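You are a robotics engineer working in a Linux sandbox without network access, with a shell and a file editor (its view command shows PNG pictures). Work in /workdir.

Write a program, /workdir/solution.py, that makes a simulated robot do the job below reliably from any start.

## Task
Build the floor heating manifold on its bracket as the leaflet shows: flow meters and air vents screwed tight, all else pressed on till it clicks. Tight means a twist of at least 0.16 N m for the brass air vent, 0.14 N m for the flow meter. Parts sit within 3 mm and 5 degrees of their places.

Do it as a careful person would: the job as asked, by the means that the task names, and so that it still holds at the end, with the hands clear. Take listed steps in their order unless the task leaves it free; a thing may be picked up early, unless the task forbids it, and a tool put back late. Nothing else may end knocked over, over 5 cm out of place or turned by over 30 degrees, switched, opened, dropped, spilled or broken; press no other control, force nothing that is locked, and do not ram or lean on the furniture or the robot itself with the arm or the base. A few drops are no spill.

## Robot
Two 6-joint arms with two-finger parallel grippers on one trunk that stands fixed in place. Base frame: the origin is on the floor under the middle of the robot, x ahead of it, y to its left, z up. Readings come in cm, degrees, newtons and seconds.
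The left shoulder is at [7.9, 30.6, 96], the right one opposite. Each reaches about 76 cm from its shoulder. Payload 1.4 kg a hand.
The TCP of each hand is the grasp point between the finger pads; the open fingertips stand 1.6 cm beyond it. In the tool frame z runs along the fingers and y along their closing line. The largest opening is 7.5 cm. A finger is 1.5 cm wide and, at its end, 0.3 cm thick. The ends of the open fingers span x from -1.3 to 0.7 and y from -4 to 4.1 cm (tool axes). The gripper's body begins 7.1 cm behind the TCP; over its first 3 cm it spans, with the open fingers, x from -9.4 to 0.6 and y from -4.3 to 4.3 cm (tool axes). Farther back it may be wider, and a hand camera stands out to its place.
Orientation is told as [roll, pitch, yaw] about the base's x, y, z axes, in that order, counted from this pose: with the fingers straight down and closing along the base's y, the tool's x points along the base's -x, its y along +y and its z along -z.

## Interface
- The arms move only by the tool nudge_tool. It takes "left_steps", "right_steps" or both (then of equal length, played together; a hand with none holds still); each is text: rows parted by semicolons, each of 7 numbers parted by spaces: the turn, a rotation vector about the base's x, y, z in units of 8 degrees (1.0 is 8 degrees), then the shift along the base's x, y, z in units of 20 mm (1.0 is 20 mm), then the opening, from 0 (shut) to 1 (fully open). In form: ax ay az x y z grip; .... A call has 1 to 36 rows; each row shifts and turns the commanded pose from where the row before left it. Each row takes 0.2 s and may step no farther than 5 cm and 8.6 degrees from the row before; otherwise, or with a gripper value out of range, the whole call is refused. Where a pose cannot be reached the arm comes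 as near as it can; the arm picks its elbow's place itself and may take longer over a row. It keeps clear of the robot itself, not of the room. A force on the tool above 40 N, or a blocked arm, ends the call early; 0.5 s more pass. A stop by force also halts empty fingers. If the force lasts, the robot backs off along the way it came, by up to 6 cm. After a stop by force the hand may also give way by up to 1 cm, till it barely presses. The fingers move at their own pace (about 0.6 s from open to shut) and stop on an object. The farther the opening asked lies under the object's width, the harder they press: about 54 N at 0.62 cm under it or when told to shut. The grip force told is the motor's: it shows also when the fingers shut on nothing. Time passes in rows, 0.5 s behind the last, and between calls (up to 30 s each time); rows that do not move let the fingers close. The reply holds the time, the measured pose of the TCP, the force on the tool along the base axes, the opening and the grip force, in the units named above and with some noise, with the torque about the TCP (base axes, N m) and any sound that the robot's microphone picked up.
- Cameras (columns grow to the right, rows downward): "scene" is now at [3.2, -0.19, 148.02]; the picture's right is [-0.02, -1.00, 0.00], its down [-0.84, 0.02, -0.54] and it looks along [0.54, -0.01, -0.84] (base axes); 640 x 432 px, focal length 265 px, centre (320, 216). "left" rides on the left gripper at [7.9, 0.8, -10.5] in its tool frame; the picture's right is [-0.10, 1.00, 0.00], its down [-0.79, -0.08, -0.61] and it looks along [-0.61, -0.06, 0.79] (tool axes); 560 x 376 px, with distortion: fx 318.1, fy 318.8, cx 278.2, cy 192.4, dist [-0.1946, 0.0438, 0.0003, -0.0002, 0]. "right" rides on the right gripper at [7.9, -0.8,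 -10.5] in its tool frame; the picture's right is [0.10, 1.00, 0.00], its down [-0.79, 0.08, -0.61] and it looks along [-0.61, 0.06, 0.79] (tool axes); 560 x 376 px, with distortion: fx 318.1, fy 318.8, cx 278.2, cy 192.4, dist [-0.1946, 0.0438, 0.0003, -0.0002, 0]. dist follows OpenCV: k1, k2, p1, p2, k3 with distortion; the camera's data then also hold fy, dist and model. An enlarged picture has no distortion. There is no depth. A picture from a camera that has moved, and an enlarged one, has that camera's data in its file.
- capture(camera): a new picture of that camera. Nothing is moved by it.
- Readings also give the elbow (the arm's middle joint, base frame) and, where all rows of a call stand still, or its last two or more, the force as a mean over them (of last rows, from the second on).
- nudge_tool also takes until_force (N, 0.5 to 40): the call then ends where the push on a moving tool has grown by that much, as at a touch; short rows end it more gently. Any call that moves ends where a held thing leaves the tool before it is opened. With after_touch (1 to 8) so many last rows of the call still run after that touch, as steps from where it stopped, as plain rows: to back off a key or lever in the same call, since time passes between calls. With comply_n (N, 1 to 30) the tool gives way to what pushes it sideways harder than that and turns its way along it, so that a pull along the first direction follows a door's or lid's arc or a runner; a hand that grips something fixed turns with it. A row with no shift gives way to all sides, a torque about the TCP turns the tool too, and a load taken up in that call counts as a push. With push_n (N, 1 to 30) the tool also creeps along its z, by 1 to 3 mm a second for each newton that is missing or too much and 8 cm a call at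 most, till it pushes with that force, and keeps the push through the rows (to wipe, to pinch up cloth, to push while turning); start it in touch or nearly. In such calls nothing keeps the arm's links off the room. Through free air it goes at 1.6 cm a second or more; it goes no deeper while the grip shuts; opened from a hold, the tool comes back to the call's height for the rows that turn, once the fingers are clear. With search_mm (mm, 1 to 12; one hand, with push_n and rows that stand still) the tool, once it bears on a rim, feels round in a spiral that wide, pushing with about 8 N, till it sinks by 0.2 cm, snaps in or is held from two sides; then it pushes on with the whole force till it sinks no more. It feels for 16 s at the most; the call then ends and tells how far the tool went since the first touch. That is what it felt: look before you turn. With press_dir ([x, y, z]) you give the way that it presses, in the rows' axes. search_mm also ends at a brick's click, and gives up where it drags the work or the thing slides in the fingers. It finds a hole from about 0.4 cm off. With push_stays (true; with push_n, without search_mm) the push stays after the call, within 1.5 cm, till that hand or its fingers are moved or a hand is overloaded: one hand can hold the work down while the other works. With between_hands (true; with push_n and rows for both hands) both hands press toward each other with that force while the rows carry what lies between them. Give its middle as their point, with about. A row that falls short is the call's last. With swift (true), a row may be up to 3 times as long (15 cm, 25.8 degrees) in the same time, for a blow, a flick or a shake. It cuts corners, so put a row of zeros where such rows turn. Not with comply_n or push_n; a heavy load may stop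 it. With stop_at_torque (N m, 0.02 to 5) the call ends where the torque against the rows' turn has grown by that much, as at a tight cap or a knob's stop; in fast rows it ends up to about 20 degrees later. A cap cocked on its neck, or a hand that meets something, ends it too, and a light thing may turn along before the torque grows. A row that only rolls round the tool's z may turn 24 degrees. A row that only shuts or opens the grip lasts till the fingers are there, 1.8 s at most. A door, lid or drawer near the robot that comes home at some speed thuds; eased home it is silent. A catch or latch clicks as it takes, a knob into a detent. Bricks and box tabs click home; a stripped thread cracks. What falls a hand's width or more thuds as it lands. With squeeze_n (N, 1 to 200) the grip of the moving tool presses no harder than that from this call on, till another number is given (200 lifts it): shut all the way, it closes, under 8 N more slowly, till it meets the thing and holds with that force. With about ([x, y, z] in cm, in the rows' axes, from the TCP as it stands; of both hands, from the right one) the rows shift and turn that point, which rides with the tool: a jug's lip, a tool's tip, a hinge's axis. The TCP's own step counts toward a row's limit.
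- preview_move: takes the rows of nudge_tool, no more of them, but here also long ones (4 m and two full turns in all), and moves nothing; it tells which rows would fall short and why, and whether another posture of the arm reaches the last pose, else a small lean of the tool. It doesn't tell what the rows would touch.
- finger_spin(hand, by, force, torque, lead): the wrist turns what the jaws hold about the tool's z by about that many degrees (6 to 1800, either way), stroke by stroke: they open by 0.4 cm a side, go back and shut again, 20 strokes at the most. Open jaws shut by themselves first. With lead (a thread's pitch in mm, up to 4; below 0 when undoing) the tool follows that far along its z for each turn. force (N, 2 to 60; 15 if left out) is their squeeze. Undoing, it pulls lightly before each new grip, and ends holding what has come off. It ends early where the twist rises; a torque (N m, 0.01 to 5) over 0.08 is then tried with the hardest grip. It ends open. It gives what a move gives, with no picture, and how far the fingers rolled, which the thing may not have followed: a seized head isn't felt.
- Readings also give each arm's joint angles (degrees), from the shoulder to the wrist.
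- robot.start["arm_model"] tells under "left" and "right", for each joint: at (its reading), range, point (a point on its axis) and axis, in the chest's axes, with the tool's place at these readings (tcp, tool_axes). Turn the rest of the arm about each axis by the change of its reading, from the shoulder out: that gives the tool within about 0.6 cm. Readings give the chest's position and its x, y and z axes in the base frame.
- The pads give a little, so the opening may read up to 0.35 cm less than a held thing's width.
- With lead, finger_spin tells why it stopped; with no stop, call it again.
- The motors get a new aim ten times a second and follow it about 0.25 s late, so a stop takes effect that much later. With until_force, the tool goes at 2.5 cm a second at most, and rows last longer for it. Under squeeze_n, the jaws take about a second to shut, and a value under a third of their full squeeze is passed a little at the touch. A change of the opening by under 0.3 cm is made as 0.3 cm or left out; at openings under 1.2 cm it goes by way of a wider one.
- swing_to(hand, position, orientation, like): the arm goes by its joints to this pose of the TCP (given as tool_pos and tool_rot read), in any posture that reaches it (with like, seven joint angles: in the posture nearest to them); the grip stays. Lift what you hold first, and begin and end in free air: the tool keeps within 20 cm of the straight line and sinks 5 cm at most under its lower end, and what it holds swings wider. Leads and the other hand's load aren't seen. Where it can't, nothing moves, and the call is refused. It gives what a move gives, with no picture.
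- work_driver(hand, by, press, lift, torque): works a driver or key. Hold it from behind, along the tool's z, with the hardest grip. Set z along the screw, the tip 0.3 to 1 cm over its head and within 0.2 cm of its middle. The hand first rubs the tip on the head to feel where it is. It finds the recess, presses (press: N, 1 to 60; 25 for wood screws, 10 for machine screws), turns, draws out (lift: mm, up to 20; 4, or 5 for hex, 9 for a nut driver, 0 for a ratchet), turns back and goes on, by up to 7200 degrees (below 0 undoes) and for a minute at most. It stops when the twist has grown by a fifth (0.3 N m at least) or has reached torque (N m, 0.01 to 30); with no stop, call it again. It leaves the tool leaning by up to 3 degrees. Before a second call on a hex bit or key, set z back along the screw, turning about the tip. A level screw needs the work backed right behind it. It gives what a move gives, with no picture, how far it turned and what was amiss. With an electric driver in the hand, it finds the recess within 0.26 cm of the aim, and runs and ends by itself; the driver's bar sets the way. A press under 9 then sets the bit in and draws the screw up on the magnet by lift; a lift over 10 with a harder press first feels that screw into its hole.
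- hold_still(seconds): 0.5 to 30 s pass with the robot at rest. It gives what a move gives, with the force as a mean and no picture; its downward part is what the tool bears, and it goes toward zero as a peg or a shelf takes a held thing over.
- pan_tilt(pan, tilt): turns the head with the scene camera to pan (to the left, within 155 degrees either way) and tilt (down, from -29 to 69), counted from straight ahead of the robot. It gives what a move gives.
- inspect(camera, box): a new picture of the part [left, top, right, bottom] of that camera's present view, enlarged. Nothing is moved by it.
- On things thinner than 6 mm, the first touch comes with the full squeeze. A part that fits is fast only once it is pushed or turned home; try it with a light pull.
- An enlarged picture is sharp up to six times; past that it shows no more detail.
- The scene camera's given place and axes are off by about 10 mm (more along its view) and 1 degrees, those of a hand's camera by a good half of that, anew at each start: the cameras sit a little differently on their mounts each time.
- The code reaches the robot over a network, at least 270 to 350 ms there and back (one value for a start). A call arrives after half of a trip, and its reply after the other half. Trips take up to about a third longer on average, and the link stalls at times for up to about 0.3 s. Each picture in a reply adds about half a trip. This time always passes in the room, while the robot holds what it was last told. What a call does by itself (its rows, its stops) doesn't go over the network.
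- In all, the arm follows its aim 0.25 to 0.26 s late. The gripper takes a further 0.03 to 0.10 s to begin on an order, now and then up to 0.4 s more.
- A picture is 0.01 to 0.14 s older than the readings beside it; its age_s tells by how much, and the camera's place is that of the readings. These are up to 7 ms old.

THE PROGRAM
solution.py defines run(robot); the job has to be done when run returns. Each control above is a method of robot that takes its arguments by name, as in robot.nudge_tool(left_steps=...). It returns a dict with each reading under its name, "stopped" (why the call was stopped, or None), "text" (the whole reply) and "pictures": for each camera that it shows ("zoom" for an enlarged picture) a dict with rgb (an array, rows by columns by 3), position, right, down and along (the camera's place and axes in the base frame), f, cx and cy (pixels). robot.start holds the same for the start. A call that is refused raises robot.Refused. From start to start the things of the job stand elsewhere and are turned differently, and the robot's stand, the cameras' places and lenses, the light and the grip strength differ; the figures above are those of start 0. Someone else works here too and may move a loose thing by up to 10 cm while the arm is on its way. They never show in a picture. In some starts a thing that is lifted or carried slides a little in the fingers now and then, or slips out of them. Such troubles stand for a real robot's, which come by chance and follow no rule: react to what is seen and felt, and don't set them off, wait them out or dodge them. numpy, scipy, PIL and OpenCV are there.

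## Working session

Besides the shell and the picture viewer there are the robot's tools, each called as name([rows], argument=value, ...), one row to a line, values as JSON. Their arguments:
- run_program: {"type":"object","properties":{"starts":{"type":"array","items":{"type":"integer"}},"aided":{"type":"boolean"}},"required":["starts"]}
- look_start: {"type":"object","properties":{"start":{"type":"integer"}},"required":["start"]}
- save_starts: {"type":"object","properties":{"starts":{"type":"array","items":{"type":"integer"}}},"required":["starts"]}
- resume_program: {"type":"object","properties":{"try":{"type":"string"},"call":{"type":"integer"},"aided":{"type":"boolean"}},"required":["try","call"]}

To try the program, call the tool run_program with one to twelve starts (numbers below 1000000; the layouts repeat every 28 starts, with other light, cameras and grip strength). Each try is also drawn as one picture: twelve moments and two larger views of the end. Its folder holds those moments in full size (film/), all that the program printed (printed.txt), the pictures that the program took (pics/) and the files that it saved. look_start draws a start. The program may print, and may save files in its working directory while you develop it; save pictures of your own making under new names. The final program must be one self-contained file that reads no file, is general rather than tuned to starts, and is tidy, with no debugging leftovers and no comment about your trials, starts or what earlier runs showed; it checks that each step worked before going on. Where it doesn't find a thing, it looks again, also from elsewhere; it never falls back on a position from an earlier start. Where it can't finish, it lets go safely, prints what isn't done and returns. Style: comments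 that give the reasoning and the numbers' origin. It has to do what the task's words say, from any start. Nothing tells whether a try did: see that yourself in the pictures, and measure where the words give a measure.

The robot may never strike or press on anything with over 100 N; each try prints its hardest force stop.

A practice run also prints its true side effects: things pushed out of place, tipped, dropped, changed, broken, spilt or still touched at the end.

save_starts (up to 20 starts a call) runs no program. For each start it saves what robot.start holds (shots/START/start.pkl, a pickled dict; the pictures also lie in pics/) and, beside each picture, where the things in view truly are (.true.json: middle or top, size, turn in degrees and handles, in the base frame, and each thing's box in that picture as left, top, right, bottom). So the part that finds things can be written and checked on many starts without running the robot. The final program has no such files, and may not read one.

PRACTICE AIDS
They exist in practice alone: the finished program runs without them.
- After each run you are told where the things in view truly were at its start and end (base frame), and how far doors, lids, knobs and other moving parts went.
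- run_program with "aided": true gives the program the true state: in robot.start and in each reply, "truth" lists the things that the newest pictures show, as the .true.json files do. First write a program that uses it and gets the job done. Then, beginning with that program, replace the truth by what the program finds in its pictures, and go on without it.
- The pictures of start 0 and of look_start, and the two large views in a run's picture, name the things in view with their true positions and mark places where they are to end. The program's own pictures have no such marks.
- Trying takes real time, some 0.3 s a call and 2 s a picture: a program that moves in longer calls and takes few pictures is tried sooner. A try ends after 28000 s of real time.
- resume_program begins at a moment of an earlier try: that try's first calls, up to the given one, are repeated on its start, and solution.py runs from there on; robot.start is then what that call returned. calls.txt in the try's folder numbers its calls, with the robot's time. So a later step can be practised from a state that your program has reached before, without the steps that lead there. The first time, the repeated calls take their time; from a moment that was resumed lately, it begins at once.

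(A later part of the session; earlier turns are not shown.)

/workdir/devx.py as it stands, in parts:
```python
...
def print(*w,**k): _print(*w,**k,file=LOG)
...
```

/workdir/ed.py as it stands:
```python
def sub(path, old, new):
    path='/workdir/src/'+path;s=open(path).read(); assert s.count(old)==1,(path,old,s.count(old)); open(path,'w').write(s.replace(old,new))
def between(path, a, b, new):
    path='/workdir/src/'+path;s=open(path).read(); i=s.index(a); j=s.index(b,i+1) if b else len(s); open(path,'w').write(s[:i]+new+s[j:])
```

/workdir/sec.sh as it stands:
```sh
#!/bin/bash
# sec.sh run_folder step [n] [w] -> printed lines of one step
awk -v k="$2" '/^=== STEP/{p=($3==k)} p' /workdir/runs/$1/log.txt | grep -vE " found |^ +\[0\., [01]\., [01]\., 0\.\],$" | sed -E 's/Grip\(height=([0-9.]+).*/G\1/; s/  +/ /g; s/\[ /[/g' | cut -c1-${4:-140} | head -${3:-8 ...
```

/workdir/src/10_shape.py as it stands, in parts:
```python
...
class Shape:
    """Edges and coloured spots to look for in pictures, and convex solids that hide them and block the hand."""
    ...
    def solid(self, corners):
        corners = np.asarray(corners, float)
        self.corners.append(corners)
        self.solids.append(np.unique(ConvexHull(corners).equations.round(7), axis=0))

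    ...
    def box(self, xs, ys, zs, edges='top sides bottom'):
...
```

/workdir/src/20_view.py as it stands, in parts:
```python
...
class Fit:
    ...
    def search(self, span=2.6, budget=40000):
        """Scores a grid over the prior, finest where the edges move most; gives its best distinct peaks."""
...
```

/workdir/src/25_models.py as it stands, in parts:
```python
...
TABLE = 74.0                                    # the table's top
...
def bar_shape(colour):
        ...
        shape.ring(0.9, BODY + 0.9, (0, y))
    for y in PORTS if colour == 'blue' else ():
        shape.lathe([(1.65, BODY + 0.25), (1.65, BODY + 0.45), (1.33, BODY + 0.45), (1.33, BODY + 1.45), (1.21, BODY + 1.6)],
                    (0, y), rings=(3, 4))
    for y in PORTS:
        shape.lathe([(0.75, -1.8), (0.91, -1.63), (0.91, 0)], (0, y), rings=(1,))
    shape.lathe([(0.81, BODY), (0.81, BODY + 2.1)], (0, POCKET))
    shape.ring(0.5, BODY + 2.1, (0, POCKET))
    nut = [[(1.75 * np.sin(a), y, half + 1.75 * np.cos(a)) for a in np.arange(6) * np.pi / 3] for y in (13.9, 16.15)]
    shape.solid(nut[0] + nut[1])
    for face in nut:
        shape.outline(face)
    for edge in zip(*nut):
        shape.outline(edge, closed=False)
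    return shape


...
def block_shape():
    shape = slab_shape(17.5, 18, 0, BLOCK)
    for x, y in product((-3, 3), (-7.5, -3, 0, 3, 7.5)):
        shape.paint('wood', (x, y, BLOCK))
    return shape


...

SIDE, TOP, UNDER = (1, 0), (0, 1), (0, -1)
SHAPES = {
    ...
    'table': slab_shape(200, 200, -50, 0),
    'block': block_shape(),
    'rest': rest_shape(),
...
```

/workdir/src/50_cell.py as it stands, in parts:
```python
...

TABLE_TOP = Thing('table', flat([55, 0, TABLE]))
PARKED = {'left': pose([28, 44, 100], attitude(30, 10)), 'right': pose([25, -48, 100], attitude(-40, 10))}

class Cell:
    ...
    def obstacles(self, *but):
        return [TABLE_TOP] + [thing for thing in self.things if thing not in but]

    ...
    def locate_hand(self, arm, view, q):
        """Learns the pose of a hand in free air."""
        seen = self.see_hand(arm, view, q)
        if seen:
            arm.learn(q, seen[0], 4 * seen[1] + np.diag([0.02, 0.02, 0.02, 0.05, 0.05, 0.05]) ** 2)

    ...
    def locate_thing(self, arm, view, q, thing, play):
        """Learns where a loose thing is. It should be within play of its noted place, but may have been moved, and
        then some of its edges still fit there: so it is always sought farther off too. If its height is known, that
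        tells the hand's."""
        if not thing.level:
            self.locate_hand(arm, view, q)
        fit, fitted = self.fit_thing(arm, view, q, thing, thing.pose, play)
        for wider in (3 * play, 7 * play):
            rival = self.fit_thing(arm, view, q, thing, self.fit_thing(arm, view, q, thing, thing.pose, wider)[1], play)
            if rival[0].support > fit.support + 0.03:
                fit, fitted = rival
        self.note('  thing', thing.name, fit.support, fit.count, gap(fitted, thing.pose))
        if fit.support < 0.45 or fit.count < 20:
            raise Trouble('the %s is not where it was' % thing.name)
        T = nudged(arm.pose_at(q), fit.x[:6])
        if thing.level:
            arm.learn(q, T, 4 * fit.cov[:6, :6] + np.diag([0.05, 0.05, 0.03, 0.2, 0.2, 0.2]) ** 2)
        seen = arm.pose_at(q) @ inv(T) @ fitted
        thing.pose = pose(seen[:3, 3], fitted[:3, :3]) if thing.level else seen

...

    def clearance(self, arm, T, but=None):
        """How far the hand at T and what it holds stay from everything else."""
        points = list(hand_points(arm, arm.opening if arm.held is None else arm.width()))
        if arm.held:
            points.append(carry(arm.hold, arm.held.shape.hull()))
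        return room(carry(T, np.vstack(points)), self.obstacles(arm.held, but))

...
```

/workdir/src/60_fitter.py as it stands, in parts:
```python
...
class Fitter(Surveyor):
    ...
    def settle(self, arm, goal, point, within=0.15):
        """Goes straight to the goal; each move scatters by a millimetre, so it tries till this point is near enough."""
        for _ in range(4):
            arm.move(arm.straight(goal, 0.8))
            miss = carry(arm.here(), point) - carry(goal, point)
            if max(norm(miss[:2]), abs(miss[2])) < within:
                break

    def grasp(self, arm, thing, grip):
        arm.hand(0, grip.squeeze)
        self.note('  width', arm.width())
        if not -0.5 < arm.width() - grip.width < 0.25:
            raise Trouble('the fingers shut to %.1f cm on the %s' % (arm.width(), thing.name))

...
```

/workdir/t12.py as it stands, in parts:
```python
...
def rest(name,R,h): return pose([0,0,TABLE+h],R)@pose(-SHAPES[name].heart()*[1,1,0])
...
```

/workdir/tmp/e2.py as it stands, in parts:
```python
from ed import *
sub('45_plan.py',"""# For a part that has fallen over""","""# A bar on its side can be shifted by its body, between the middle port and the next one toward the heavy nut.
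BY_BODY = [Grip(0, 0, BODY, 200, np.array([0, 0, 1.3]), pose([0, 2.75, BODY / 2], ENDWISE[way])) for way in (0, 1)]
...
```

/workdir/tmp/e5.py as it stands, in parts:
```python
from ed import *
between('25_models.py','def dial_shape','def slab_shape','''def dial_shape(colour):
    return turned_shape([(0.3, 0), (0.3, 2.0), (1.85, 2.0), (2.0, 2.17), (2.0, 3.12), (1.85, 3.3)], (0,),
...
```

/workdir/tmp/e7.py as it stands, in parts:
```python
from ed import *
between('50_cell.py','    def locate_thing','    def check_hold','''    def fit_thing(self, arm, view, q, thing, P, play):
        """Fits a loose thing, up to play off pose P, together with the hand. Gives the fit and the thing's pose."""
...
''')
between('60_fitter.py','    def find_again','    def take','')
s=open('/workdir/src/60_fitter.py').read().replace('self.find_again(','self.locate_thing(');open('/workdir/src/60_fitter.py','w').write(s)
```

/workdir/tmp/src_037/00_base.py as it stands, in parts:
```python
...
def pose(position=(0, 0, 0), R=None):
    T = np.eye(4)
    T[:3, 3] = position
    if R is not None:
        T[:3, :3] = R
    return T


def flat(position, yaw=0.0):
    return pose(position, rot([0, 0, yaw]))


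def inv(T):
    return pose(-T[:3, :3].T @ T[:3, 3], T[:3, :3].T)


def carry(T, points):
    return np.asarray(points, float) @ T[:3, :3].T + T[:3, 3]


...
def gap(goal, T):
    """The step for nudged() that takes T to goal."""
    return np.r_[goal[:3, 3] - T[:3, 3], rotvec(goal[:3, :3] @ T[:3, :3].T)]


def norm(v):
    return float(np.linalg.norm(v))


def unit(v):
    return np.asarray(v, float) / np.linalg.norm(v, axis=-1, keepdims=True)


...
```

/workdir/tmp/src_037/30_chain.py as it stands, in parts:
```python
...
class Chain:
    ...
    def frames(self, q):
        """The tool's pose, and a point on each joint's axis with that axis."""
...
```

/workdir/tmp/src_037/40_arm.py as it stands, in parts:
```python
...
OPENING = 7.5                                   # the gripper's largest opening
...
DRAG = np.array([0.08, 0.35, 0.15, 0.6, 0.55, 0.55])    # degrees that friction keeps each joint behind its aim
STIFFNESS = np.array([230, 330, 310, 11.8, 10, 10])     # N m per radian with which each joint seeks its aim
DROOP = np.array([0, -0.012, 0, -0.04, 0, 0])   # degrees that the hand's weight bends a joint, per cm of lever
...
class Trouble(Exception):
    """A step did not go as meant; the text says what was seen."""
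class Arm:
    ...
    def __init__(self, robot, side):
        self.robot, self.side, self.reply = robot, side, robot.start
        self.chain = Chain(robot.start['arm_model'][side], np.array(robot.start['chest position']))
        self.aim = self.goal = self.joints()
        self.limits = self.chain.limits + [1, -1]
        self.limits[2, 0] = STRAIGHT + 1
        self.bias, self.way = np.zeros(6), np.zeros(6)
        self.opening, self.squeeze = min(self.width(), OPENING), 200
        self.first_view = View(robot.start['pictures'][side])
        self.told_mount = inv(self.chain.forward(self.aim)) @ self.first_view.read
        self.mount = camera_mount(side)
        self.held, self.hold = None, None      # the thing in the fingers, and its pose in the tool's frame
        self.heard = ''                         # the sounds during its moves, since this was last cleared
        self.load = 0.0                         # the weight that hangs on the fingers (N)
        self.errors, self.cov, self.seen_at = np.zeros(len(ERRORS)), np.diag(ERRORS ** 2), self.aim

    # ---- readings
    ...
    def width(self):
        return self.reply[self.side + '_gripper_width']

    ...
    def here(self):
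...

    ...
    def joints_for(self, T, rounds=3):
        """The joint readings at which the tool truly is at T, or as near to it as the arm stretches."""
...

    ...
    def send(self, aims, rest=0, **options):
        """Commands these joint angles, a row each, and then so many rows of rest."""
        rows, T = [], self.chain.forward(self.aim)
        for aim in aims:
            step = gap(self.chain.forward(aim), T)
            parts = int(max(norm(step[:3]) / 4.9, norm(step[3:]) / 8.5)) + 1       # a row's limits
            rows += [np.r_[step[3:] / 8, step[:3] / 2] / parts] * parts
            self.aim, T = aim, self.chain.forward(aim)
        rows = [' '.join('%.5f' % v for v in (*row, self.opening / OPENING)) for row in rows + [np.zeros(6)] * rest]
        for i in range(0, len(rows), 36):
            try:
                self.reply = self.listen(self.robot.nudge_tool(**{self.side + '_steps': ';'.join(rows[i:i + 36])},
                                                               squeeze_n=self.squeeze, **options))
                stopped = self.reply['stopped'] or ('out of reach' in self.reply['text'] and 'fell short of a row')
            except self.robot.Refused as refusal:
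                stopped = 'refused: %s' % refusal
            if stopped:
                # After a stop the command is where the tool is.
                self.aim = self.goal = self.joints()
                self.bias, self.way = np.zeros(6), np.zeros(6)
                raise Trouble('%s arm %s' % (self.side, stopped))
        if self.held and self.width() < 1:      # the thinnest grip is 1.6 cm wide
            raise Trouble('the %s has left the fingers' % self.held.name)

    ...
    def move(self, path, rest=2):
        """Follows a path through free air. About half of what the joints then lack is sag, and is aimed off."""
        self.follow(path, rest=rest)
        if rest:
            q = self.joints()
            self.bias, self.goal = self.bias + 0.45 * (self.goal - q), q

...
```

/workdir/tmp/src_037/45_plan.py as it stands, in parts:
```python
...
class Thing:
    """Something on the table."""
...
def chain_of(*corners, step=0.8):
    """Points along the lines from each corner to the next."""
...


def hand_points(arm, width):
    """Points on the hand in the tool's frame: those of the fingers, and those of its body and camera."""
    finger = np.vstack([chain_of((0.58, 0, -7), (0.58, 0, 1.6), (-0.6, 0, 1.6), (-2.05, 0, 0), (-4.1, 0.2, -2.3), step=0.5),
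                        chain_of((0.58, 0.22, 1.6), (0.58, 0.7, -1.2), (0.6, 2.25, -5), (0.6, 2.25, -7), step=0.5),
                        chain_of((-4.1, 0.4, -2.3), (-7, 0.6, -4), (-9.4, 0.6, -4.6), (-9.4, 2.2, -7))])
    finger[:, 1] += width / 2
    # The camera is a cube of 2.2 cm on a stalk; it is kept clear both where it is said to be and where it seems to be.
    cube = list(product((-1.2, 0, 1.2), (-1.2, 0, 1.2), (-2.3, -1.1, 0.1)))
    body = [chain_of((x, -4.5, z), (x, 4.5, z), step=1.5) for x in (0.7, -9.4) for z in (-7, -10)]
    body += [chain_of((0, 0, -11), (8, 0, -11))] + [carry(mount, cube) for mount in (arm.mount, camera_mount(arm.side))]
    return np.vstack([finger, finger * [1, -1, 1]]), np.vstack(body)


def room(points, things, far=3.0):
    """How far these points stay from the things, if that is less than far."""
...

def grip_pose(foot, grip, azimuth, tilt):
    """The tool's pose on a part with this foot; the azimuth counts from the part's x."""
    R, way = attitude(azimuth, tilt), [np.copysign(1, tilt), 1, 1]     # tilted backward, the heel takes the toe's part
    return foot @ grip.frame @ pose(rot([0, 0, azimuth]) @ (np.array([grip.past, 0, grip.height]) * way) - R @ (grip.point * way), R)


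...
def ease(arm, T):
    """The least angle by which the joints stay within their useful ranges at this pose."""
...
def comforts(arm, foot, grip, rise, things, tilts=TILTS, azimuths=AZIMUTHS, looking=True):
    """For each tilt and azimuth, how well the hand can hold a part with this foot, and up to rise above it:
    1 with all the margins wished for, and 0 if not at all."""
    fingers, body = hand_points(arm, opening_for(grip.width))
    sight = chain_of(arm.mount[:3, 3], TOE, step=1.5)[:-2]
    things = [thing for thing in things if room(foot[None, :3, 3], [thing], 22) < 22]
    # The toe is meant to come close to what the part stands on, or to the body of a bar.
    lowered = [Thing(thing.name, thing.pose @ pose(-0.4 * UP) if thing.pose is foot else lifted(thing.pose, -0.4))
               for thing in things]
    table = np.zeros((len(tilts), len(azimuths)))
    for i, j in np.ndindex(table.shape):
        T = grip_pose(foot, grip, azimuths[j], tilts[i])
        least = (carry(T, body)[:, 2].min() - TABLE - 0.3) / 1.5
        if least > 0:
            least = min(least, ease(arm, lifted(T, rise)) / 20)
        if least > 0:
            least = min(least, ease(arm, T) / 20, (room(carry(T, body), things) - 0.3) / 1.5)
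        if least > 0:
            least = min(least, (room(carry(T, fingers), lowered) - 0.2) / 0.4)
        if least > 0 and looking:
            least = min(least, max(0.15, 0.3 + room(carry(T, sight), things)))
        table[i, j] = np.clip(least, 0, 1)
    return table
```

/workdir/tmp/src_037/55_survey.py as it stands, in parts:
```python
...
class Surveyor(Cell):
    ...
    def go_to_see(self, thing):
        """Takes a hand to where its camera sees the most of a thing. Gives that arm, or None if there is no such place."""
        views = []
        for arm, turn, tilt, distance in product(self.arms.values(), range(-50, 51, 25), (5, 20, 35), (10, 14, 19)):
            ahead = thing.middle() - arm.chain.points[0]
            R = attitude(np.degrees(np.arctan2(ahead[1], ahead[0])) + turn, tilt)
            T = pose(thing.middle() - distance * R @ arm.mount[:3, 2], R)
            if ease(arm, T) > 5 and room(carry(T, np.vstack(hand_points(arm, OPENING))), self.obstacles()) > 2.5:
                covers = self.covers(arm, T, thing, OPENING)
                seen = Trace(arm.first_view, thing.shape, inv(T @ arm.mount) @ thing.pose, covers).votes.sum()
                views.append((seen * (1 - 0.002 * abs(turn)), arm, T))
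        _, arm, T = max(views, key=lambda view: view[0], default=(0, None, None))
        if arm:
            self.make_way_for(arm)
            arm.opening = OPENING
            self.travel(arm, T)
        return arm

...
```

```bash
cd /workdir && cp -r src tmp/src_044 && cat > e1.py <<'E'
from ed import *
sub('40_arm.py',"""stopped = self.reply['stopped'] or ('out of reach' in self.reply['text'] and 'fell short of a row')""",
"""stopped = self.reply['stopped'] or (aims and 'out of reach' in self.reply['text'] and 'fell short of a row')""")
sub('25_models.py',"""    nut = [[(1.75 * np.sin(a), y, half + 1.75 * np.cos(a)) for a in np.arange(6) * np.pi / 3] for y in (13.9, 16.15)]
    shape.solid(nut[0] + nut[1])
""","""    nut, plug = ([[(r * np.sin(a), y, half + r * np.cos(a)) for a in np.arange(6) * np.pi / 3] for y in ys]
                 for r, ys in ((1.75, (13.9, 16.15)), (1.25, (-13.5, -14.75))))
    shape.solid(nut[0] + nut[1])
    shape.solid(plug[0] + plug[1])
""")
sub('25_models.py',"""SIDE, TOP, UNDER =""","""def trunk_shape():
    \"\"\"The robot's own body below its shoulders, as preview_move tells it.\"\"\"
    shape = Shape()
    shape.box((-20, 17.5), (-46, 46), (0, 85))
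    return shape


SIDE, TOP, UNDER =""")
sub('25_models.py',"""    'block': block_shape(),""","""    'trunk': trunk_shape(),
    'block': block_shape(),""")
sub('50_cell.py',"""TABLE_TOP = Thing('table', flat([55, 0, TABLE]))
""","""TABLE_TOP, TRUNK = Thing('table', flat([55, 0, TABLE])), Thing('trunk', pose())
""")
sub('50_cell.py',"return [TABLE_TOP] + [thing","return [TABLE_TOP, TRUNK] + [thing")
between('45_plan.py','def hand_points','    # The camera is a cube','''def hand_points(arm, width):
    """Points on the hand in the tool's frame: those of the fingers' ends, and those of all the rest."""
    finger = np.vstack([chain_of((0.58, 0, -7), (0.58, 0, 1.6), (-0.6, 0, 1.6), (-2.05, 0, 0), (-4.1, 0.2, -2.3), step=0.5),
                        chain_of((0.58, 0.22, 1.6), (0.58, 0.7, -1.2), (0.6, 2.25, -5), (0.6, 2.25, -7), step=0.5),
                        chain_of((-4.1, 0.4, -2.3), (-7, 0.6, -4), (-9.4, 0.6, -4.6), (-9.4, 2.2, -7))]) + [0, width / 2, 0]
    fingers = np.vstack([finger, finger * [1, -1, 1]])
    ends = (fingers[:, 0] > -3) & (fingers[:, 2] > -4)
''')
sub('45_plan.py',"    return np.vstack([finger, finger * [1, -1, 1]]), np.vstack(body)","    return fingers[ends], np.vstack([fingers[~ends], *body])")
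sub('45_plan.py','''def grip_pose(foot''','''def wrist_room(arm, T, things):
    """The same for the motors of the gripper and the wrist and for the forearm's end, taken as balls of 4 cm radius."""
    P, points, _ = arm.chain.frames(arm.joints_for(T, 1))
    elbow, hinge, motor = carry(T @ inv(P), points[2:5])
    wrist = carry(T @ inv(arm.chain.tool), arm.chain.wrist)
    middles = [wrist + 4.5 * T[:3, 2], wrist, wrist + 1.5 * (motor - wrist), hinge, hinge + 8 * unit(elbow - hinge)]
    return room(np.array(middles), things, 7) - 4


def grip_pose(foot''')
sub('45_plan.py',"if room(foot[None, :3, 3], [thing], 22) < 22]","if room(foot[None, :3, 3], [thing], 28) < 28]")
sub('45_plan.py',"""            least = min(least, (room(carry(T, fingers), lowered) - 0.2) / 0.4)
""","""            least = min(least, (room(carry(T, fingers), lowered) - 0.2) / 0.4)
        if least > 0:
            least = min(least, (wrist_room(arm, T, things) - 0.3) / 1.5)
""")
sub('50_cell.py',"""        return room(carry(T, np.vstack(points)), self.obstacles(arm.held, but))""",
"""        things = self.obstacles(arm.held, but)
        return min(room(carry(T, np.vstack(points)), things), wrist_room(arm, T, things))""")
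sub('55_survey.py',"""            if ease(arm, T) > 5 and room(carry(T, np.vstack(hand_points(arm, OPENING))), self.obstacles()) > 2.5:""",
"""            if ease(arm, T) > 5 and self.clearance(arm, T, width=OPENING) > 2.5:""")
sub('50_cell.py',"def clearance(self, arm, T, but=None):","def clearance(self, arm, T, but=None, width=None):")
sub('50_cell.py',"hand_points(arm, arm.opening if arm.held is None else arm.width())","hand_points(arm, width or (arm.width() if arm.held else arm.opening))")
E
PYTHONPATH=/workdir python e1.py && time OMP_NUM_THREADS=1 OPENBLAS_NUM_THREADS=1 timeout 550 python t10.py 0 2 3 8 | tee tmp/plan_after.txt
```

```text
0 [53. -6.] [52.5 -6.5]: bbL116/40 rbL80/55 fmR103/55(75|R82/55) fmR82/50(75|R90/50) fmR111/45(75|R105/60) avR112/50(75|R105/70) avR109/50(75|R120/45) ccR57/50 ccR107/45 ccR111/45 vhR71/50 vhR71/50 vhR71/50 rtR76/55 btR107/50 68s
2 [52. -1.] [52.5 -1.5]: bbL119/40 rbL98/50 fmR86/55(52|L97/60) fmR107/55(75|R82/55) fmR111/50(75|R112/65) avR114/50(75|R112/70) avR106/45(82|R120/45) ccL108/45 ccR60/45 ccR107/45 vhR71/50 vhR71/50 vhR71/50 rtR7/60 btR103/50 66s
3 [48. -7.] [47.5 -6.5]: bbL119/40 rbL103/45 fmR96/40(75|R105/50) fmR96/35(67|R105/45) fmR106/30(75|R120/60) avR110/50(75|R120/35) avR113/50(75|R120/45) ccL112/45 ccR116/40 ccR117/40 vhL71/50 vhR71/50 vhR71/50 rtR102/50 btR107/50 65s
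8 [50. -1.] [47.5 -1.5]: bbL119/40 rbL111/45 fmR81/50(75|L112/50) fmR81/45(75|R105/50) fmR100/35(75|R120/60) avR114/50(75|R120/40) avR108/45(90|R120/45) ccL117/40 ccL32/50 cc--- vhR71/50 vhR71/50 vhR71/50 rtR76/50 btR107/50 69s
real	2m19.745s
user	4m31.484s
sys	0m0.110s
```

```bash
cd /workdir && grep -E "^(DONE|FAILED|===)" runs/037_start28/log.txt | cut -c1-120 | tail -32; ./sec.sh 037_start28 11 70 170
```

```text
=== STEP 1 red bar rear rail
DONE 1 red bar 8 s [62.5, -5.7] t0 z80.7
=== STEP 2 flow meter left socket
DONE 2 flow meter 291 s [62.5, -1.0] t0 z85.8
=== STEP 3 flow meter middle socket
DONE 3 flow meter 238 s [62.5, -6.5] t0 z85.8
=== STEP 4 flow meter right socket
DONE 4 flow meter 296 s [62.5, -12.0] t0 z85.8
=== STEP 5 air vent red bar
DONE 5 air vent 266 s [62.5, -18.3] t0 z85.8
=== STEP 6 air vent blue bar
DONE 6 air vent 347 s [52.6, -18.3] t0 z81.8
=== STEP 7 collar left meter
DONE 7 collar 69 s [62.5, -1.0] t0 z87.0
=== STEP 8 collar middle meter
DONE 8 collar 74 s [62.5, -6.5] t0 z87.0
=== STEP 9 collar right meter
DONE 9 collar 76 s [62.5, -12.0] t0 z87.0
=== STEP 10 valve head left boss
DONE 10 valve head 133 s [52.6, -0.9] t3 z82.1
=== STEP 11 valve head middle boss
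DONE 11 valve head 126 s [52.3, -6.6] t5 z82.0
=== STEP 12 valve head right boss
FAILED 12 valve head 122 s [52.3, -6.6] t5 z82.0
=== STEP 12 valve head right boss
FAILED 12 valve head 182 s [52.3, -6.6] t5 z82.0
=== STEP 12 valve head right boss
FAILED 12 valve head 164 s [52.3, -6.6] t5 z82.0
=== STEP 13 red thermometer red bar
DONE 13 red thermometer 227 s [62.5, 5.3] t1 z85.8
=== STEP 14 blue thermometer blue bar
DONE 14 blue thermometer 83 s [52.4, 5.3] t1 z81.8
=== STEP 11 valve head middle boss
[980 2154] plan 0.64 right valve head [48.3 -34.33] 0.0 (3.0, 0.5, 4.0) 55 22.5 22.5 0.0
[982 2165] thing valve head 0.66 229 [0.02 0. -0.01 0.06 0.07 -0. -0.22 -0.03 0. -0.01 -0.01 -0. ]
[984 2168] thing valve head 0.7 300 [-0.03 -0.04 0. 0.05 0.11 -0. 0.09 0.15 -0. -0.01 -0.02 0. ]
[986 2171] thing valve head 0.73 426 [-0.01 -0. 0.03 0.04 0.01 0. 0.03 0.01 -0. -0.01 -0. -0. ]
[987 2173] width 3.86
EMULATED DROP valve head from [48.27 -34.23 89.49] tumble 0
 [989] SAID ['heard: thud']
 [990] SAID ['heard: thud, thud']
valve head, middle boss: the valve head has left the fingers
[996 2190] occupant valve head 0.02 [-0.05 -0.15 0.77 -1.71 -1.67 0. ]
[997 2190] occupant valve head 0.03 [-0.16 -0.43 0.59 -6. 3.78 -0. ]
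[1000 2190] candidate valve head 0.64 [44.04 -25.17 76.56] 89.83
[1002 2202] hand 0.66 808 [0.06 0.01 0.09 0.1 0.11 -0.37]
[1002 2202] examined valve head 0.39 0.61 [44.48 -25.3 75.93] 89.97 [(np.float64(0.39), 90), (np.float64(0.17), 90), (np.float64(0.1), 98), (np.float64(0.07), 157), (np.f
[1002 2202] candidate valve head 0.33 [73.06 -22.81 77.45] 154.98
[1004 2208] hand 0.77 571 [-0.1 0.04 -0.07 0.03 -0.2 0.07]
[1004 2208] examined valve head 0 0 [73.06 -22.81 77.45] 154.98 []
[1004 2208] candidate valve head 0.28 [69.5 -21.41 76.58] 98.86
[1006 2211] hand 0.69 707 [-0.03 -0.11 -0.12 -0. -0.01 -0.2 ]
[1006 2211] examined valve head 0 0 [69.5 -21.41 76.58] 98.86 []
[1006 2211] candidate valve head 0.25 [58.65 -20.68 77.43] 144.54
[1008 2215] hand 0.7 777 [0.06 0.24 0.03 0.21 -0.09 0.24]
[1008 2215] examined valve head 0.02 0.1 [56.46 -19.82 77.23] 129.14 [(np.float64(0.02), 129), (np.float64(0.02), 111)]
 TRUTH valve head [([43.1, -26.0, 76.0], 90), ([79.1, -89.6, 2.0], 90), ([52.6, -0.9, 84.9], 3)] KNOWN [(array([44.48, -25.3 , 76. ]), 90)] missing ['valve head']
[1008 2215] plan 0.63 right valve head [45.45 -22.78] 89.97 (3.0, 0.5, 4.0) 60 7.5 22.5 0.0
[1010 2227] hand 0.0 0 [0. 0. 0. 0. 0. 0.]
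[1010 2227] thing valve head 0.71 234 [0.01 0.02 -0.01 0. 0. -0. -0.08 -0.18 0.14 0.49 -0.35 0.51]
[1012 2230] hand 0.95 28 [-0.05 -0.11 -0.03 -0.05 0.03 -0. ]
[1012 2230] thing valve head 0.81 215 [-0. -0.08 0.02 -0.01 0. -0.01 0.01 0.18 -0.07 0.36 -0.14 0.36]
[1015 2234] hand 0.87 7 [0.02 0.15 0.03 0.04 -0.03 0.05]
[1015 2234] thing valve head 0.7 414 [0.09 -0.01 0.02 0.01 -0.01 -0.01 -0.19 0.03 -0.06 -0.12 0.05 -0.18]
[1017 2237] hand 0.0 0 [0. 0. 0. 0. 0. 0.]
[1017 2237] thing valve head 0.71 416 [-0.02 -0. -0.01 0. 0. 0. 0.05 0.01 0.06 -0.15 0.06 -0.08]
[1018 2239] width 3.9
[1024 2257] held 0.65 0.66 [-0.07 -0.03 -0.18 0.09 -0.11 -0.36]
[1024 2257] hand 0.65 1310 [0.03 -0.06 -0.08 -0.04 0.03 0.05]
[1024 2257] off [-0.1 -0.04 -0.19 -0.4 0.7 0.76]
[1027 2262] held 0.64 0.71 SLID [0.12 0.01 0.04 0.05 1.06 -0.04]
[1027 2262] hand 0.66 1333 [0.03 -0.03 0.22 0.1 -0.25 0.07]
[1027 2262] gauge [-0.27 -0.14 0.51 -0.55 1.16 0.49] by joints [-0.33 -0.13 0.33] [-2.74 -1.59 5.72]
[1029 2266] push 0 [0.01 0.01 0.34] [-7.8 -4.3 6.2] 
[1030 2267] push 5 [-0.05 -0.14 0.09] [-3.8 -2.6 8.9] 
[1031 2269] push 10 [-0.22 -0.25 -0.22] [3.5 2.1 5.5] 
[1032 2271] push 15 [-0.43 -0.17 -0.5 ] [8.2 3.9 4.6] 
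 [1033] SAID ['heard: snap']
[1033 2273] push 20 [-0.74 -0.33 -0.97] [10.3 3.7 7.8] heard: snap
[1038 2280] hand 0.67 1277 [0.05 -0.03 0.09 0.04 -0.12 -0.19]
[1038 2280] inspect valve head 0.58 206 [-0.21 -0.07 0.14 0.03 -0.26 0. ]
DONE 11 valve head 126 s [52.3, -6.6] t5 z82.0
CHECKPOINT 11 1038
```

```bash
cd /workdir && for k in "valve head" collar thermometer "bar" "flow meter" "air vent"; do echo "$k: $(cat runs/033_start*/log.txt runs/037_start*/log.txt | grep -E "^DONE [0-9]+ ((red|blue) )?$k" | grep -oE " t[0-9]+" | sort | uniq -c | tr -s ' \n' ' ')"; done; grep -E "^DONE 1[012]" runs/03[37]_start*/log.txt | grep -E " t[3-9]" | cut -c6-100; ls runs/037_start28; tail -5 runs/037_start28/printed.txt
```

```text
valve head:  11 t0 22 t1 8 t2 7 t3 1 t4 1 t5 
collar:  53 t0 
thermometer:  4 t0 23 t1 3 t2 
bar:  39 t0 
flow meter:  57 t0 
air vent:  36 t0 
033_start12/log.txt:DONE 10 valve head 58 s [52.7, 4.0] t3 z82.1
033_start4/log.txt:DONE 11 valve head 66 s [52.6, -1.5] t3 z82.1
033_start4/log.txt:DONE 12 valve head 67 s [52.7, -6.9] t4 z82.0
033_start5/log.txt:DONE 11 valve head 67 s [52.6, -1.4] t3 z82.1
033_start9/log.txt:DONE 11 valve head 101 s [52.6, -1.5] t3 z82.1
033_start9/log.txt:DONE 12 valve head 64 s [52.6, -6.9] t3 z82.1
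037_start28/log.txt:DONE 10 valve head 133 s [52.6, -0.9] t3 z82.1
037_start28/log.txt:DONE 11 valve head 126 s [52.3, -6.6] t5 z82.0
037_start44/log.txt:DONE 11 valve head 87 s [52.6, -1.4] t3 z82.1
blob_03631cffb7ac.npy
blob_090f885f1288.npy
blob_415a380aa6bb.npy
blob_8dd959ada136.npy
blob_c531830a489e.npy
blob_c6d025f706c8.npy
blob_cb0854e74b54.npy
blob_d0d45340647a.npy
blob_d61a8d422d7a.npy
blob_d6e9beb571fa.npy
blob_f96f67f02595.npy
blob_fffb8a7d747f.npy
calls.txt
ck_0.pkl
ck_1.pkl
ck_10.pkl
ck_11.pkl
ck_12.pkl
ck_13.pkl
ck_14.pkl
ck_2.pkl
ck_3.pkl
ck_4.pkl
ck_5.pkl
ck_6.pkl
ck_7.pkl
ck_8.pkl
ck_9.pkl
ck_prep.pkl
film
film.png
log.txt
looks.pkl
pics
printed.txt
solution.py
LEFT [('valve head', 'right boss')] t 3064.0
```

```bash
cd /workdir && cat > t61.py <<'E'
import re,glob,sys
for f in sorted(sum([glob.glob(f'runs/{r}_start*/log.txt') for r in sys.argv[1:]],[])):
    s=open(f).read()
    for sec in s.split('=== STEP ')[1:]:
        m=re.search(r'^DONE (1[012]) valve head \d+ s (.*)',sec,re.M)
        if not m: continue
        plan=re.findall(r'plan [\d.]+ (\w+) valve head .*\((\d\.\d), .*?\) (.*)',sec)
        pushes=re.findall(r'push (\d+) \[(.*?)\] \[(.*?)\]',sec)
        g=re.findall(r'gauge \[(.*?)\]',sec);ins=re.findall(r'inspect valve head (\S+) \d+ \[(.*?)\]',sec)
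        sq=lambda t:' '.join(t.split())
        if pushes: print(f[5:-8].replace('_start','/'),m[1],m[2],'|',plan[-1][0][0],plan[-1][1],' '.join(plan[-1][2].split()[0:3:2]),'| g',' '.join(g[-1].split()[3:5]),'| push',pushes[-1][0],sq(pushes[-1][1]),'F',sq(pushes[-1][2]),'| i',ins[-1][0],' '.join(ins[-1][1].split()[:3]))
E
python t61.py 033 037
```

```text
033/10 10 [52.5, 4.0] t0 z82.1 | r 3.0 50 22.5 | g 0.23 0.31 | push 25 -0.75 -0.51 -1.14 F 2.8 2.5 19.4 | i 0.66 -0.08 -0.02 0.02
033/10 11 [52.5, -1.5] t1 z82.2 | r 3.0 50 22.5 | g 0.06 0.42 | push 20 -0.62 -0.49 -0.77 F 4.1 2.2 13.8 | i 0.73 -0.14 -0.04 0.17
033/10 12 [52.6, -7.0] t2 z82.1 | r 3.0 50 22.5 | g -0.08 0.66 | push 20 -0.68 -0.42 -0.7 F 3.1 1.4 14. | i 0.75 -0.11 -0.04 0.15
033/12 10 [52.7, 4.0] t3 z82.1 | r 3.0 50 22.5 | g 0.24 -0.19 | push 15 -0.52 -0.14 -0.44 F 1.4 1.4 11. | i 0.68 -0.16 -0.06 0.29
033/12 11 [52.6, -1.4] t2 z82.1 | r 3.0 50 22.5 | g 1.43 -2.07 | push 20 -0.74 -0.34 -0.75 F 2.8 1.2 14. | i 0.77 -0.2 -0.04 0.21
033/12 12 [52.5, -7.0] t0 z82.2 | r 3.0 50 22.5 | g 0.12 0.29 | push 20 -0.75 -0.32 -0.89 F 4.6 2.4 11.5 | i 0.79 -0.14 -0.02 0.08
033/15 10 [52.5, 4.0] t0 z82.1 | r 3.0 50 37.5 | g 0.16 0.15 | push 20 -0.65 -0.43 -1.02 F 4. 2.6 13.7 | i 0.76 -0.09 -0.1 0.04
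033/15 11 [52.5, -1.5] t1 z82.1 | r 3.0 50 37.5 | g -0.08 0.17 | push 15 -0.4 -0.32 -0.55 F 1.1 1. 12.6 | i 0.81 -0.05 -0.1 0.09
033/15 12 [52.5, -7.0] t0 z82.1 | r 3.0 50 22.5 | g 0.39 0.02 | push 20 -0.81 -0.17 -0.91 F 3.9 2.3 13.5 | i 0.78 -0.14 -0.05 0.03
033/16 10 [52.5, 4.0] t1 z82.1 | r 3.0 50 22.5 | g -0. -0.15 | push 15 -0.38 -0.2 -0.62 F 3.1 1.4 10.4 | i 0.81 -0.1 -0.03 0.08
033/16 11 [52.5, -1.5] t1 z82.1 | r 3.0 50 37.5 | g 0.59 0.49 | push 15 -0.38 -0.36 -0.8 F 1.6 2.8 10.3 | i 0.81 -0.03 -0.04 0.01
033/16 12 [52.6, -7.0] t2 z82.1 | r 3.0 50 22.5 | g 0.14 0.63 | push 20 -0.76 -0.44 -0.93 F 5.2 2.8 14.9 | i 0.82 -0.06 0.02 0.07
033/4 10 [52.5, 4.0] t1 z82.1 | r 3.0 55 22.5 | g 0.02 0.11 | push 20 -0.66 -0.46 -0.95 F 0.8 0.6 16.5 | i 0.83 -0.07 -0.04 0.05
033/4 11 [52.6, -1.5] t3 z82.1 | r 3.0 55 22.5 | g 0.01 0.45 | push 15 -0.37 -0.3 -0.36 F 1.6 0.4 11.8 | i 0.79 -0.08 -0.04 0.17
033/4 12 [52.7, -6.9] t4 z82.0 | r 3.0 55 22.5 | g 0.05 -0.13 | push 15 -0.31 -0.39 -0.39 F -4.6 -1.5 17.9 | i 0.73 -0.08 -0.04 0.27
033/5 10 [52.5, 3.9] t1 z82.1 | r 3.0 55 37.5 | g 0.04 0.16 | push 25 -0.66 -0.71 -1.23 F 3.9 3.1 16.2 | i 0.78 -0.01 -0.14 0.01
033/5 11 [52.6, -1.4] t3 z82.1 | r 3.0 55 37.5 | g 2.03 -1.04 | push 20 -0.64 -0.58 -0.88 F -0.7 0.1 19.2 | i 0.79 -0.08 -0.05 0.18
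033/5 12 [52.5, -7.0] t1 z82.1 | r 3.0 55 22.5 | g 0.21 0.4 | push 15 -0.36 -0.32 -0.61 F 0.3 0.8 12.2 | i 0.79 -0.08 -0.03 0.03
033/7 10 [52.5, -1.0] t1 z82.1 | l 3.0 50 -60.0 | g -0.06 0.48 | push 20 -0.44 0.69 -0.89 F 0.4 -0.9 16.4 | i 0.64 0.02 0.06 0.03
033/7 11 [52.6, -6.5] t2 z82.1 | r 3.0 50 22.5 | g 1.54 -3.71 | push 25 -0.8 -0.53 -0.83 F 3.3 2.7 17.1 | i 0.78 -0.12 -0.04 0.17
033/7 12 [52.6, -12.0] t2 z82.1 | r 3.0 50 22.5 | g 0.51 -0.73 | push 20 -0.67 -0.5 -0.77 F 4.2 2. 13.4 | i 0.79 -0.09 -0.06 0.15
033/9 10 [52.4, 4.0] t2 z82.1 | l 3.0 55 -22.5 | g 0.46 0.01 | push 20 -1.12 0.16 -1.09 F 4. -1.2 14.5 | i 0.57 -0.06 -0.02 0.06
033/9 11 [52.6, -1.5] t3 z82.1 | r 3.0 50 22.5 | g 0.22 0.12 | push 20 -0.5 -0.49 -0.59 F -1.4 -1.2 18.3 | i 0.74 -0.14 -0.03 0.22
033/9 12 [52.6, -6.9] t3 z82.1 | r 3.0 50 22.5 | g 0.27 -0.07 | push 20 -0.6 -0.54 -0.58 F -1.3 0. 18. | i 0.74 -0.16 -0.06 0.25
037/28 10 [52.6, -0.9] t3 z82.1 | r 3.0 55 22.5 | g 2.03 -2.96 | push 20 -0.67 -0.44 -0.69 F 2.2 1.1 14.7 | i 0.7 -0.15 0.01 0.23
037/28 11 [52.3, -6.6] t5 z82.0 | r 3.0 60 22.5 | g -0.55 1.16 | push 20 -0.74 -0.33 -0.97 F 10.3 3.7 7.8 | i 0.58 -0.21 -0.07 0.14
037/29 10 [52.5, -1.0] t1 z82.2 | r 3.0 50 22.5 | g 0.07 -0.13 | push 20 -0.63 -0.33 -0.83 F 3.1 2. 13.4 | i 0.72 -0.11 -0.03 0.1
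037/29 11 [52.5, -6.5] t0 z82.2 | r 3.0 50 37.5 | g -0.34 0.08 | push 15 -0.32 -0.46 -0.53 F 3.7 3.4 8.3 | i 0.72 -0.09 -0.11 0.11
037/29 12 [52.4, -12.0] t2 z82.1 | r 3.0 60 22.5 | g -0.09 0.26 | push 20 -0.75 -0.5 -0.94 F 9.6 4.9 7.4 | i 0.6 -0.09 -0.05 -0.01
037/31 10 [47.5, -1.0] t1 z82.2 | l 3.0 50 -22.5 | g -0.14 -0.26 | push 15 -0.51 0.08 -0.49 F 2.4 -0.8 11.2 | i 0.76 -0.09 0.03 0.09
037/31 11 [47.5, -6.5] t0 z82.1 | r 3.0 50 37.5 | g 0.1 -0.35 | push 15 -0.3 -0.38 -0.53 F 0.7 0.4 11.7 | i 0.84 -0.06 -0.06 -0.01
037/34 10 [52.6, 4.0] t1 z82.1 | l 3.0 55 15.0 | g 0.64 0.29 | push 15 -0.53 -0.14 -0.58 F 1.1 0.6 14.3 | i 0.76 -0.07 -0.04 0.08
037/34 11 [52.5, -1.5] t1 z82.1 | r 3.0 50 22.5 | g 0.28 0.46 | push 20 -0.53 -0.54 -0.86 F 2.3 2.2 15.6 | i 0.83 -0.12 0.01 0.05
037/36 10 [52.5, 4.0] t1 z82.2 | r 3.0 50 22.5 | g 0.37 0.39 | push 20 -0.62 -0.41 -0.83 F 3. 2.9 13. | i 0.76 -0.09 -0.03 0.13
037/36 11 [52.5, -1.5] t0 z82.2 | r 3.0 50 22.5 | g 0.24 0.47 | push 20 -0.64 -0.46 -0.92 F 4.8 2.7 13.6 | i 0.81 -0.07 -0.04 0.08
037/39 10 [47.5, -1.0] t0 z82.1 | l 3.0 55 -22.5 | g 0.62 -0.08 | push 20 -0.66 0.42 -0.89 F 3.8 -1.4 14.1 | i 0.79 -0.09 0. 0.03
037/39 11 [47.5, -6.5] t1 z82.1 | r 3.0 50 22.5 | g 0.23 0.25 | push 20 -0.79 -0.22 -0.78 F 2.9 2.6 15.8 | i 0.86 -0.07 -0.02 0.08
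037/39 12 [47.5, -12.0] t0 z82.1 | r 3.0 50 22.5 | g -0.11 0.26 | push 25 -0.85 -0.45 -0.91 F 5.8 1.4 15.2 | i 0.83 -0.09 -0. 0.
037/41 10 [52.4, -1.0] t1 z82.1 | l 3.0 50 -60.0 | g -0.1 -0.07 | push 20 -0.28 0.72 -0.8 F -0.5 -1. 18. | i 0.73 -0.03 0.08 0.02
037/41 11 [52.5, -6.5] t1 z82.2 | r 3.0 50 22.5 | g -0.13 0.28 | push 20 -0.74 -0.32 -0.8 F 4.3 2.1 14.3 | i 0.8 -0.06 -0.05 0.08
037/41 12 [52.5, -12.0] t1 z82.1 | r 3.0 70 7.5 | g -0.23 0.18 | push 25 -0.57 -0.31 -1.02 F 4.9 3. 11.2 | i 0.74 0. -0.05 -0.04
037/42 10 [52.5, 4.0] t1 z82.2 | r 3.0 50 22.5 | g 0.01 0.56 | push 20 -0.63 -0.35 -0.79 F 2.2 1.2 14.5 | i 0.81 -0.13 -0.02 0.11
037/42 11 [52.5, -1.5] t0 z82.2 | r 3.0 50 37.5 | g -0.22 0.36 | push 15 -0.34 -0.38 -0.44 F 1.2 1.1 12.3 | i 0.84 -0.05 -0.11 0.12
037/42 12 [52.5, -7.0] t0 z82.2 | r 3.0 50 22.5 | g 0.01 0.29 | push 20 -0.68 -0.46 -0.84 F 2.2 1.3 16.7 | i 0.82 -0.08 -0.05 0.1
037/44 10 [52.6, 4.0] t2 z82.1 | r 3.0 50 22.5 | g 0.42 0.52 | push 20 -0.69 -0.41 -0.82 F 3.7 3.3 14.6 | i 0.76 -0.13 -0.04 0.21
037/44 11 [52.6, -1.4] t3 z82.1 | r 3.0 50 22.5 | g 0.36 0.15 | push 20 -0.67 -0.49 -0.81 F 2.6 1.4 16.9 | i 0.79 -0.16 -0. 0.22
037/44 12 [52.5, -7.0] t1 z82.1 | r 3.0 50 22.5 | g 1.31 -2.05 | push 25 -0.81 -0.48 -1. F 4.6 3.7 17. | i 0.78 -0.12 -0.03 0.06
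037/45 10 [52.5, 4.0] t1 z82.1 | r 3.0 50 22.5 | g 0.27 0.09 | push 20 -0.47 -0.49 -0.82 F -0.5 -0.9 17.4 | i 0.69 -0.13 -0.03 0.04
037/45 11 [52.5, -1.5] t1 z82.1 | r 3.0 50 22.5 | g 0.32 0.32 | push 20 -0.41 -0.6 -0.76 F 3.1 2.8 15. | i 0.75 -0.12 -0.05 0.03
037/45 12 [52.5, -7.0] t1 z82.1 | r 3.0 55 22.5 | g -0.41 -0.22 | push 20 -0.52 -0.5 -0.84 F 5.3 1.6 11.9 | i 0.74 -0.14 -0.09 0.02
```

```bash
cd /workdir && cat > e2.py <<'E'
from ed import *
# shunned poses, bias limit, hold-up check
sub('40_arm.py',"""        self.load = 0.0                         # the weight that hangs on the fingers (N)
""","""        self.load = 0.0                         # the weight that hangs on the fingers (N)
        self.snags = []                         # the poses at which something has stopped it
""")
sub('40_arm.py',"""                raise Trouble('%s arm %s' % (self.side, stopped))""",
"""                self.snags += [self.here()] if 'force' in stopped or 'blocked' in stopped else []
                raise Trouble('%s arm %s' % (self.side, stopped))""")
sub('40_arm.py',"""            self.bias, self.goal = self.bias + 0.45 * (self.goal - q), q""",
"""            self.bias, self.goal = np.clip(self.bias + 0.45 * (self.goal - q), -SAG, SAG), q""")
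sub('40_arm.py',"""STIFFNESS = ""","""SAG = np.array([1, 2, 4, 4.5, 3, 4.5])          # the most that a joint lags in free air, beyond that
STIFFNESS = """)
sub('45_plan.py',"""        table[i, j] = np.clip(least, 0, 1)
""","""        snagged = least > 0 and any(norm(gap(T, snag) / [4, 4, 4, 12, 12, 12]) < 1 for snag in arm.snags)
        table[i, j] = np.clip(least, 0, 1) * (0.3 if snagged else 1)
""")
sub('60_fitter.py',"""            if max(norm(miss[:2]), abs(miss[2])) < within:
                break
""","""            if max(norm(miss[:2]), abs(miss[2])) < within:
                return
        if norm(miss) > 0.8:
            arm.snags.append(goal)
            raise Trouble('%s arm stays %.1f cm off its aim' % (arm.side, norm(miss)))
""")
sub('60_fitter.py',"if not -0.5 < arm.width() - grip.width < 0.25:","if not -0.33 < arm.width() - grip.width < 0.25:")
sub('50_cell.py',"""        if not thing.level:
            self.locate_hand(arm, view, q)
        fit, fitted""","""        if not thing.level:
            self.locate_hand(arm, view, q)
        if room(thing.pose[None, :3, 3], [other for other in self.things if other.fixed]) < -0.1:
            play /= 4                           # it stands in a hole
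        fit, fitted""")
E
PYTHONPATH=/workdir python e2.py; grep -h "SAID" runs/03[37]_start*/log.txt | grep -v "heard\|torque grew" | sed -E 's/^ *\[[0-9]+\] //; s/[0-9.]+/N/g' | sort | uniq -c | sort -rn | head -20 | cut -c1-330; grep -hE "^[a-z].*: " runs/03[37]_start*/log.txt | sed -E 's/^[^:]*: //; s/[0-9.]+/N/g' | sort | uniq -c | sort -rn | cut -c1-200 | head -30
```

```text
    329 SAID ['hardest press of base, trunk or arm so far: N N']
     14 SAID ['stopped in row N (right hand): the force on the tool passed its limit at N N (the readings are from after the stop); the commanded pose is now the measured one']
     13 SAID ['the right forearm leant on something, up to N N', 'hardest press of base, trunk or arm so far: N N']
      9 SAID ['hardest press of base, trunk or arm so far: N N', 'stopped in row N (right hand): the force on the tool passed its limit at N N (the readings are from after the stop); the commanded pose is now the measured one']
      6 SAID ['the right forearm leant on something, up to N N', 'hardest press of base, trunk or arm so far: N N', 'stopped in row N (right hand): the arm was blocked (forearm on something outside); the commanded pose is now the measured one']
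      3 SAID ['stopped in row N (left hand): the force on the tool passed its limit at N N (the readings are from after the stop); the commanded pose is now the measured one']
      2 SAID ['the left forearm leant on something, up to N N']
      2 SAID ['stopped in row N (right hand): the held thing left the tool; the commanded pose is now the measured one']
      2 SAID ['stopped in row N (right hand): the arm was blocked; the commanded pose is now the measured one']
      2 SAID ['stopped in row N (left hand): the held thing left the tool; the commanded pose is now the measured one']
      1 SAID ['the right forearm leant on something, up to N N']
      1 SAID ['the left forearm leant on something, up to N N', 'stopped in row N (left hand): the arm was blocked (hand on something outside); the commanded pose is now the measured one']
     32 right arm fell short of a row
     23 right arm stopped in row N (right hand): the force on the tool passed its limit at N N (the readings are from after the stop); the commanded pose is now the measured one
     23 no collar is in sight
     14 no red thermometer is in sight
     13 no hand can bring the valve head to its place
      8 the valve head has left the fingers
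      8 the collar has left the fingers
      8 the air vent has left the fingers
      6 right arm stopped in row N (right hand): the arm was blocked (forearm on something outside); the commanded pose is now the measured one
      5 the red bar has left the fingers
      5 the blue bar has left the fingers
      5 no hand can bring the air vent to its place
      4 the thread of the air vent does not catch
      4 the flow meter has left the fingers
      4 no valve head is in sight
      4 no red bar is in sight
      3 the red thermometer does not click
      3 the blue thermometer has left the fingers
      3 the air vent is not where it was
      3 right arm stopped in row N (right hand): the held thing left the tool; the commanded pose is now the measured one
      3 no hand can bring the red bar to its place
      3 no hand can bring the flow meter to its place
      3 left arm stopped in row N (left hand): the held thing left the tool; the commanded pose is now the measured one
      3 left arm stopped in row N (left hand): the force on the tool passed its limit at N N (the readings are from after the stop); the commanded pose is now the measured one
      2 the valve head is not where it was
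      2 no hand can bring the red thermometer to its place
      2 left arm fell short of a row
      1 the red thermometer is not where it was
      1 the red thermometer has left the fingers
      1 the collar is not where it was
```

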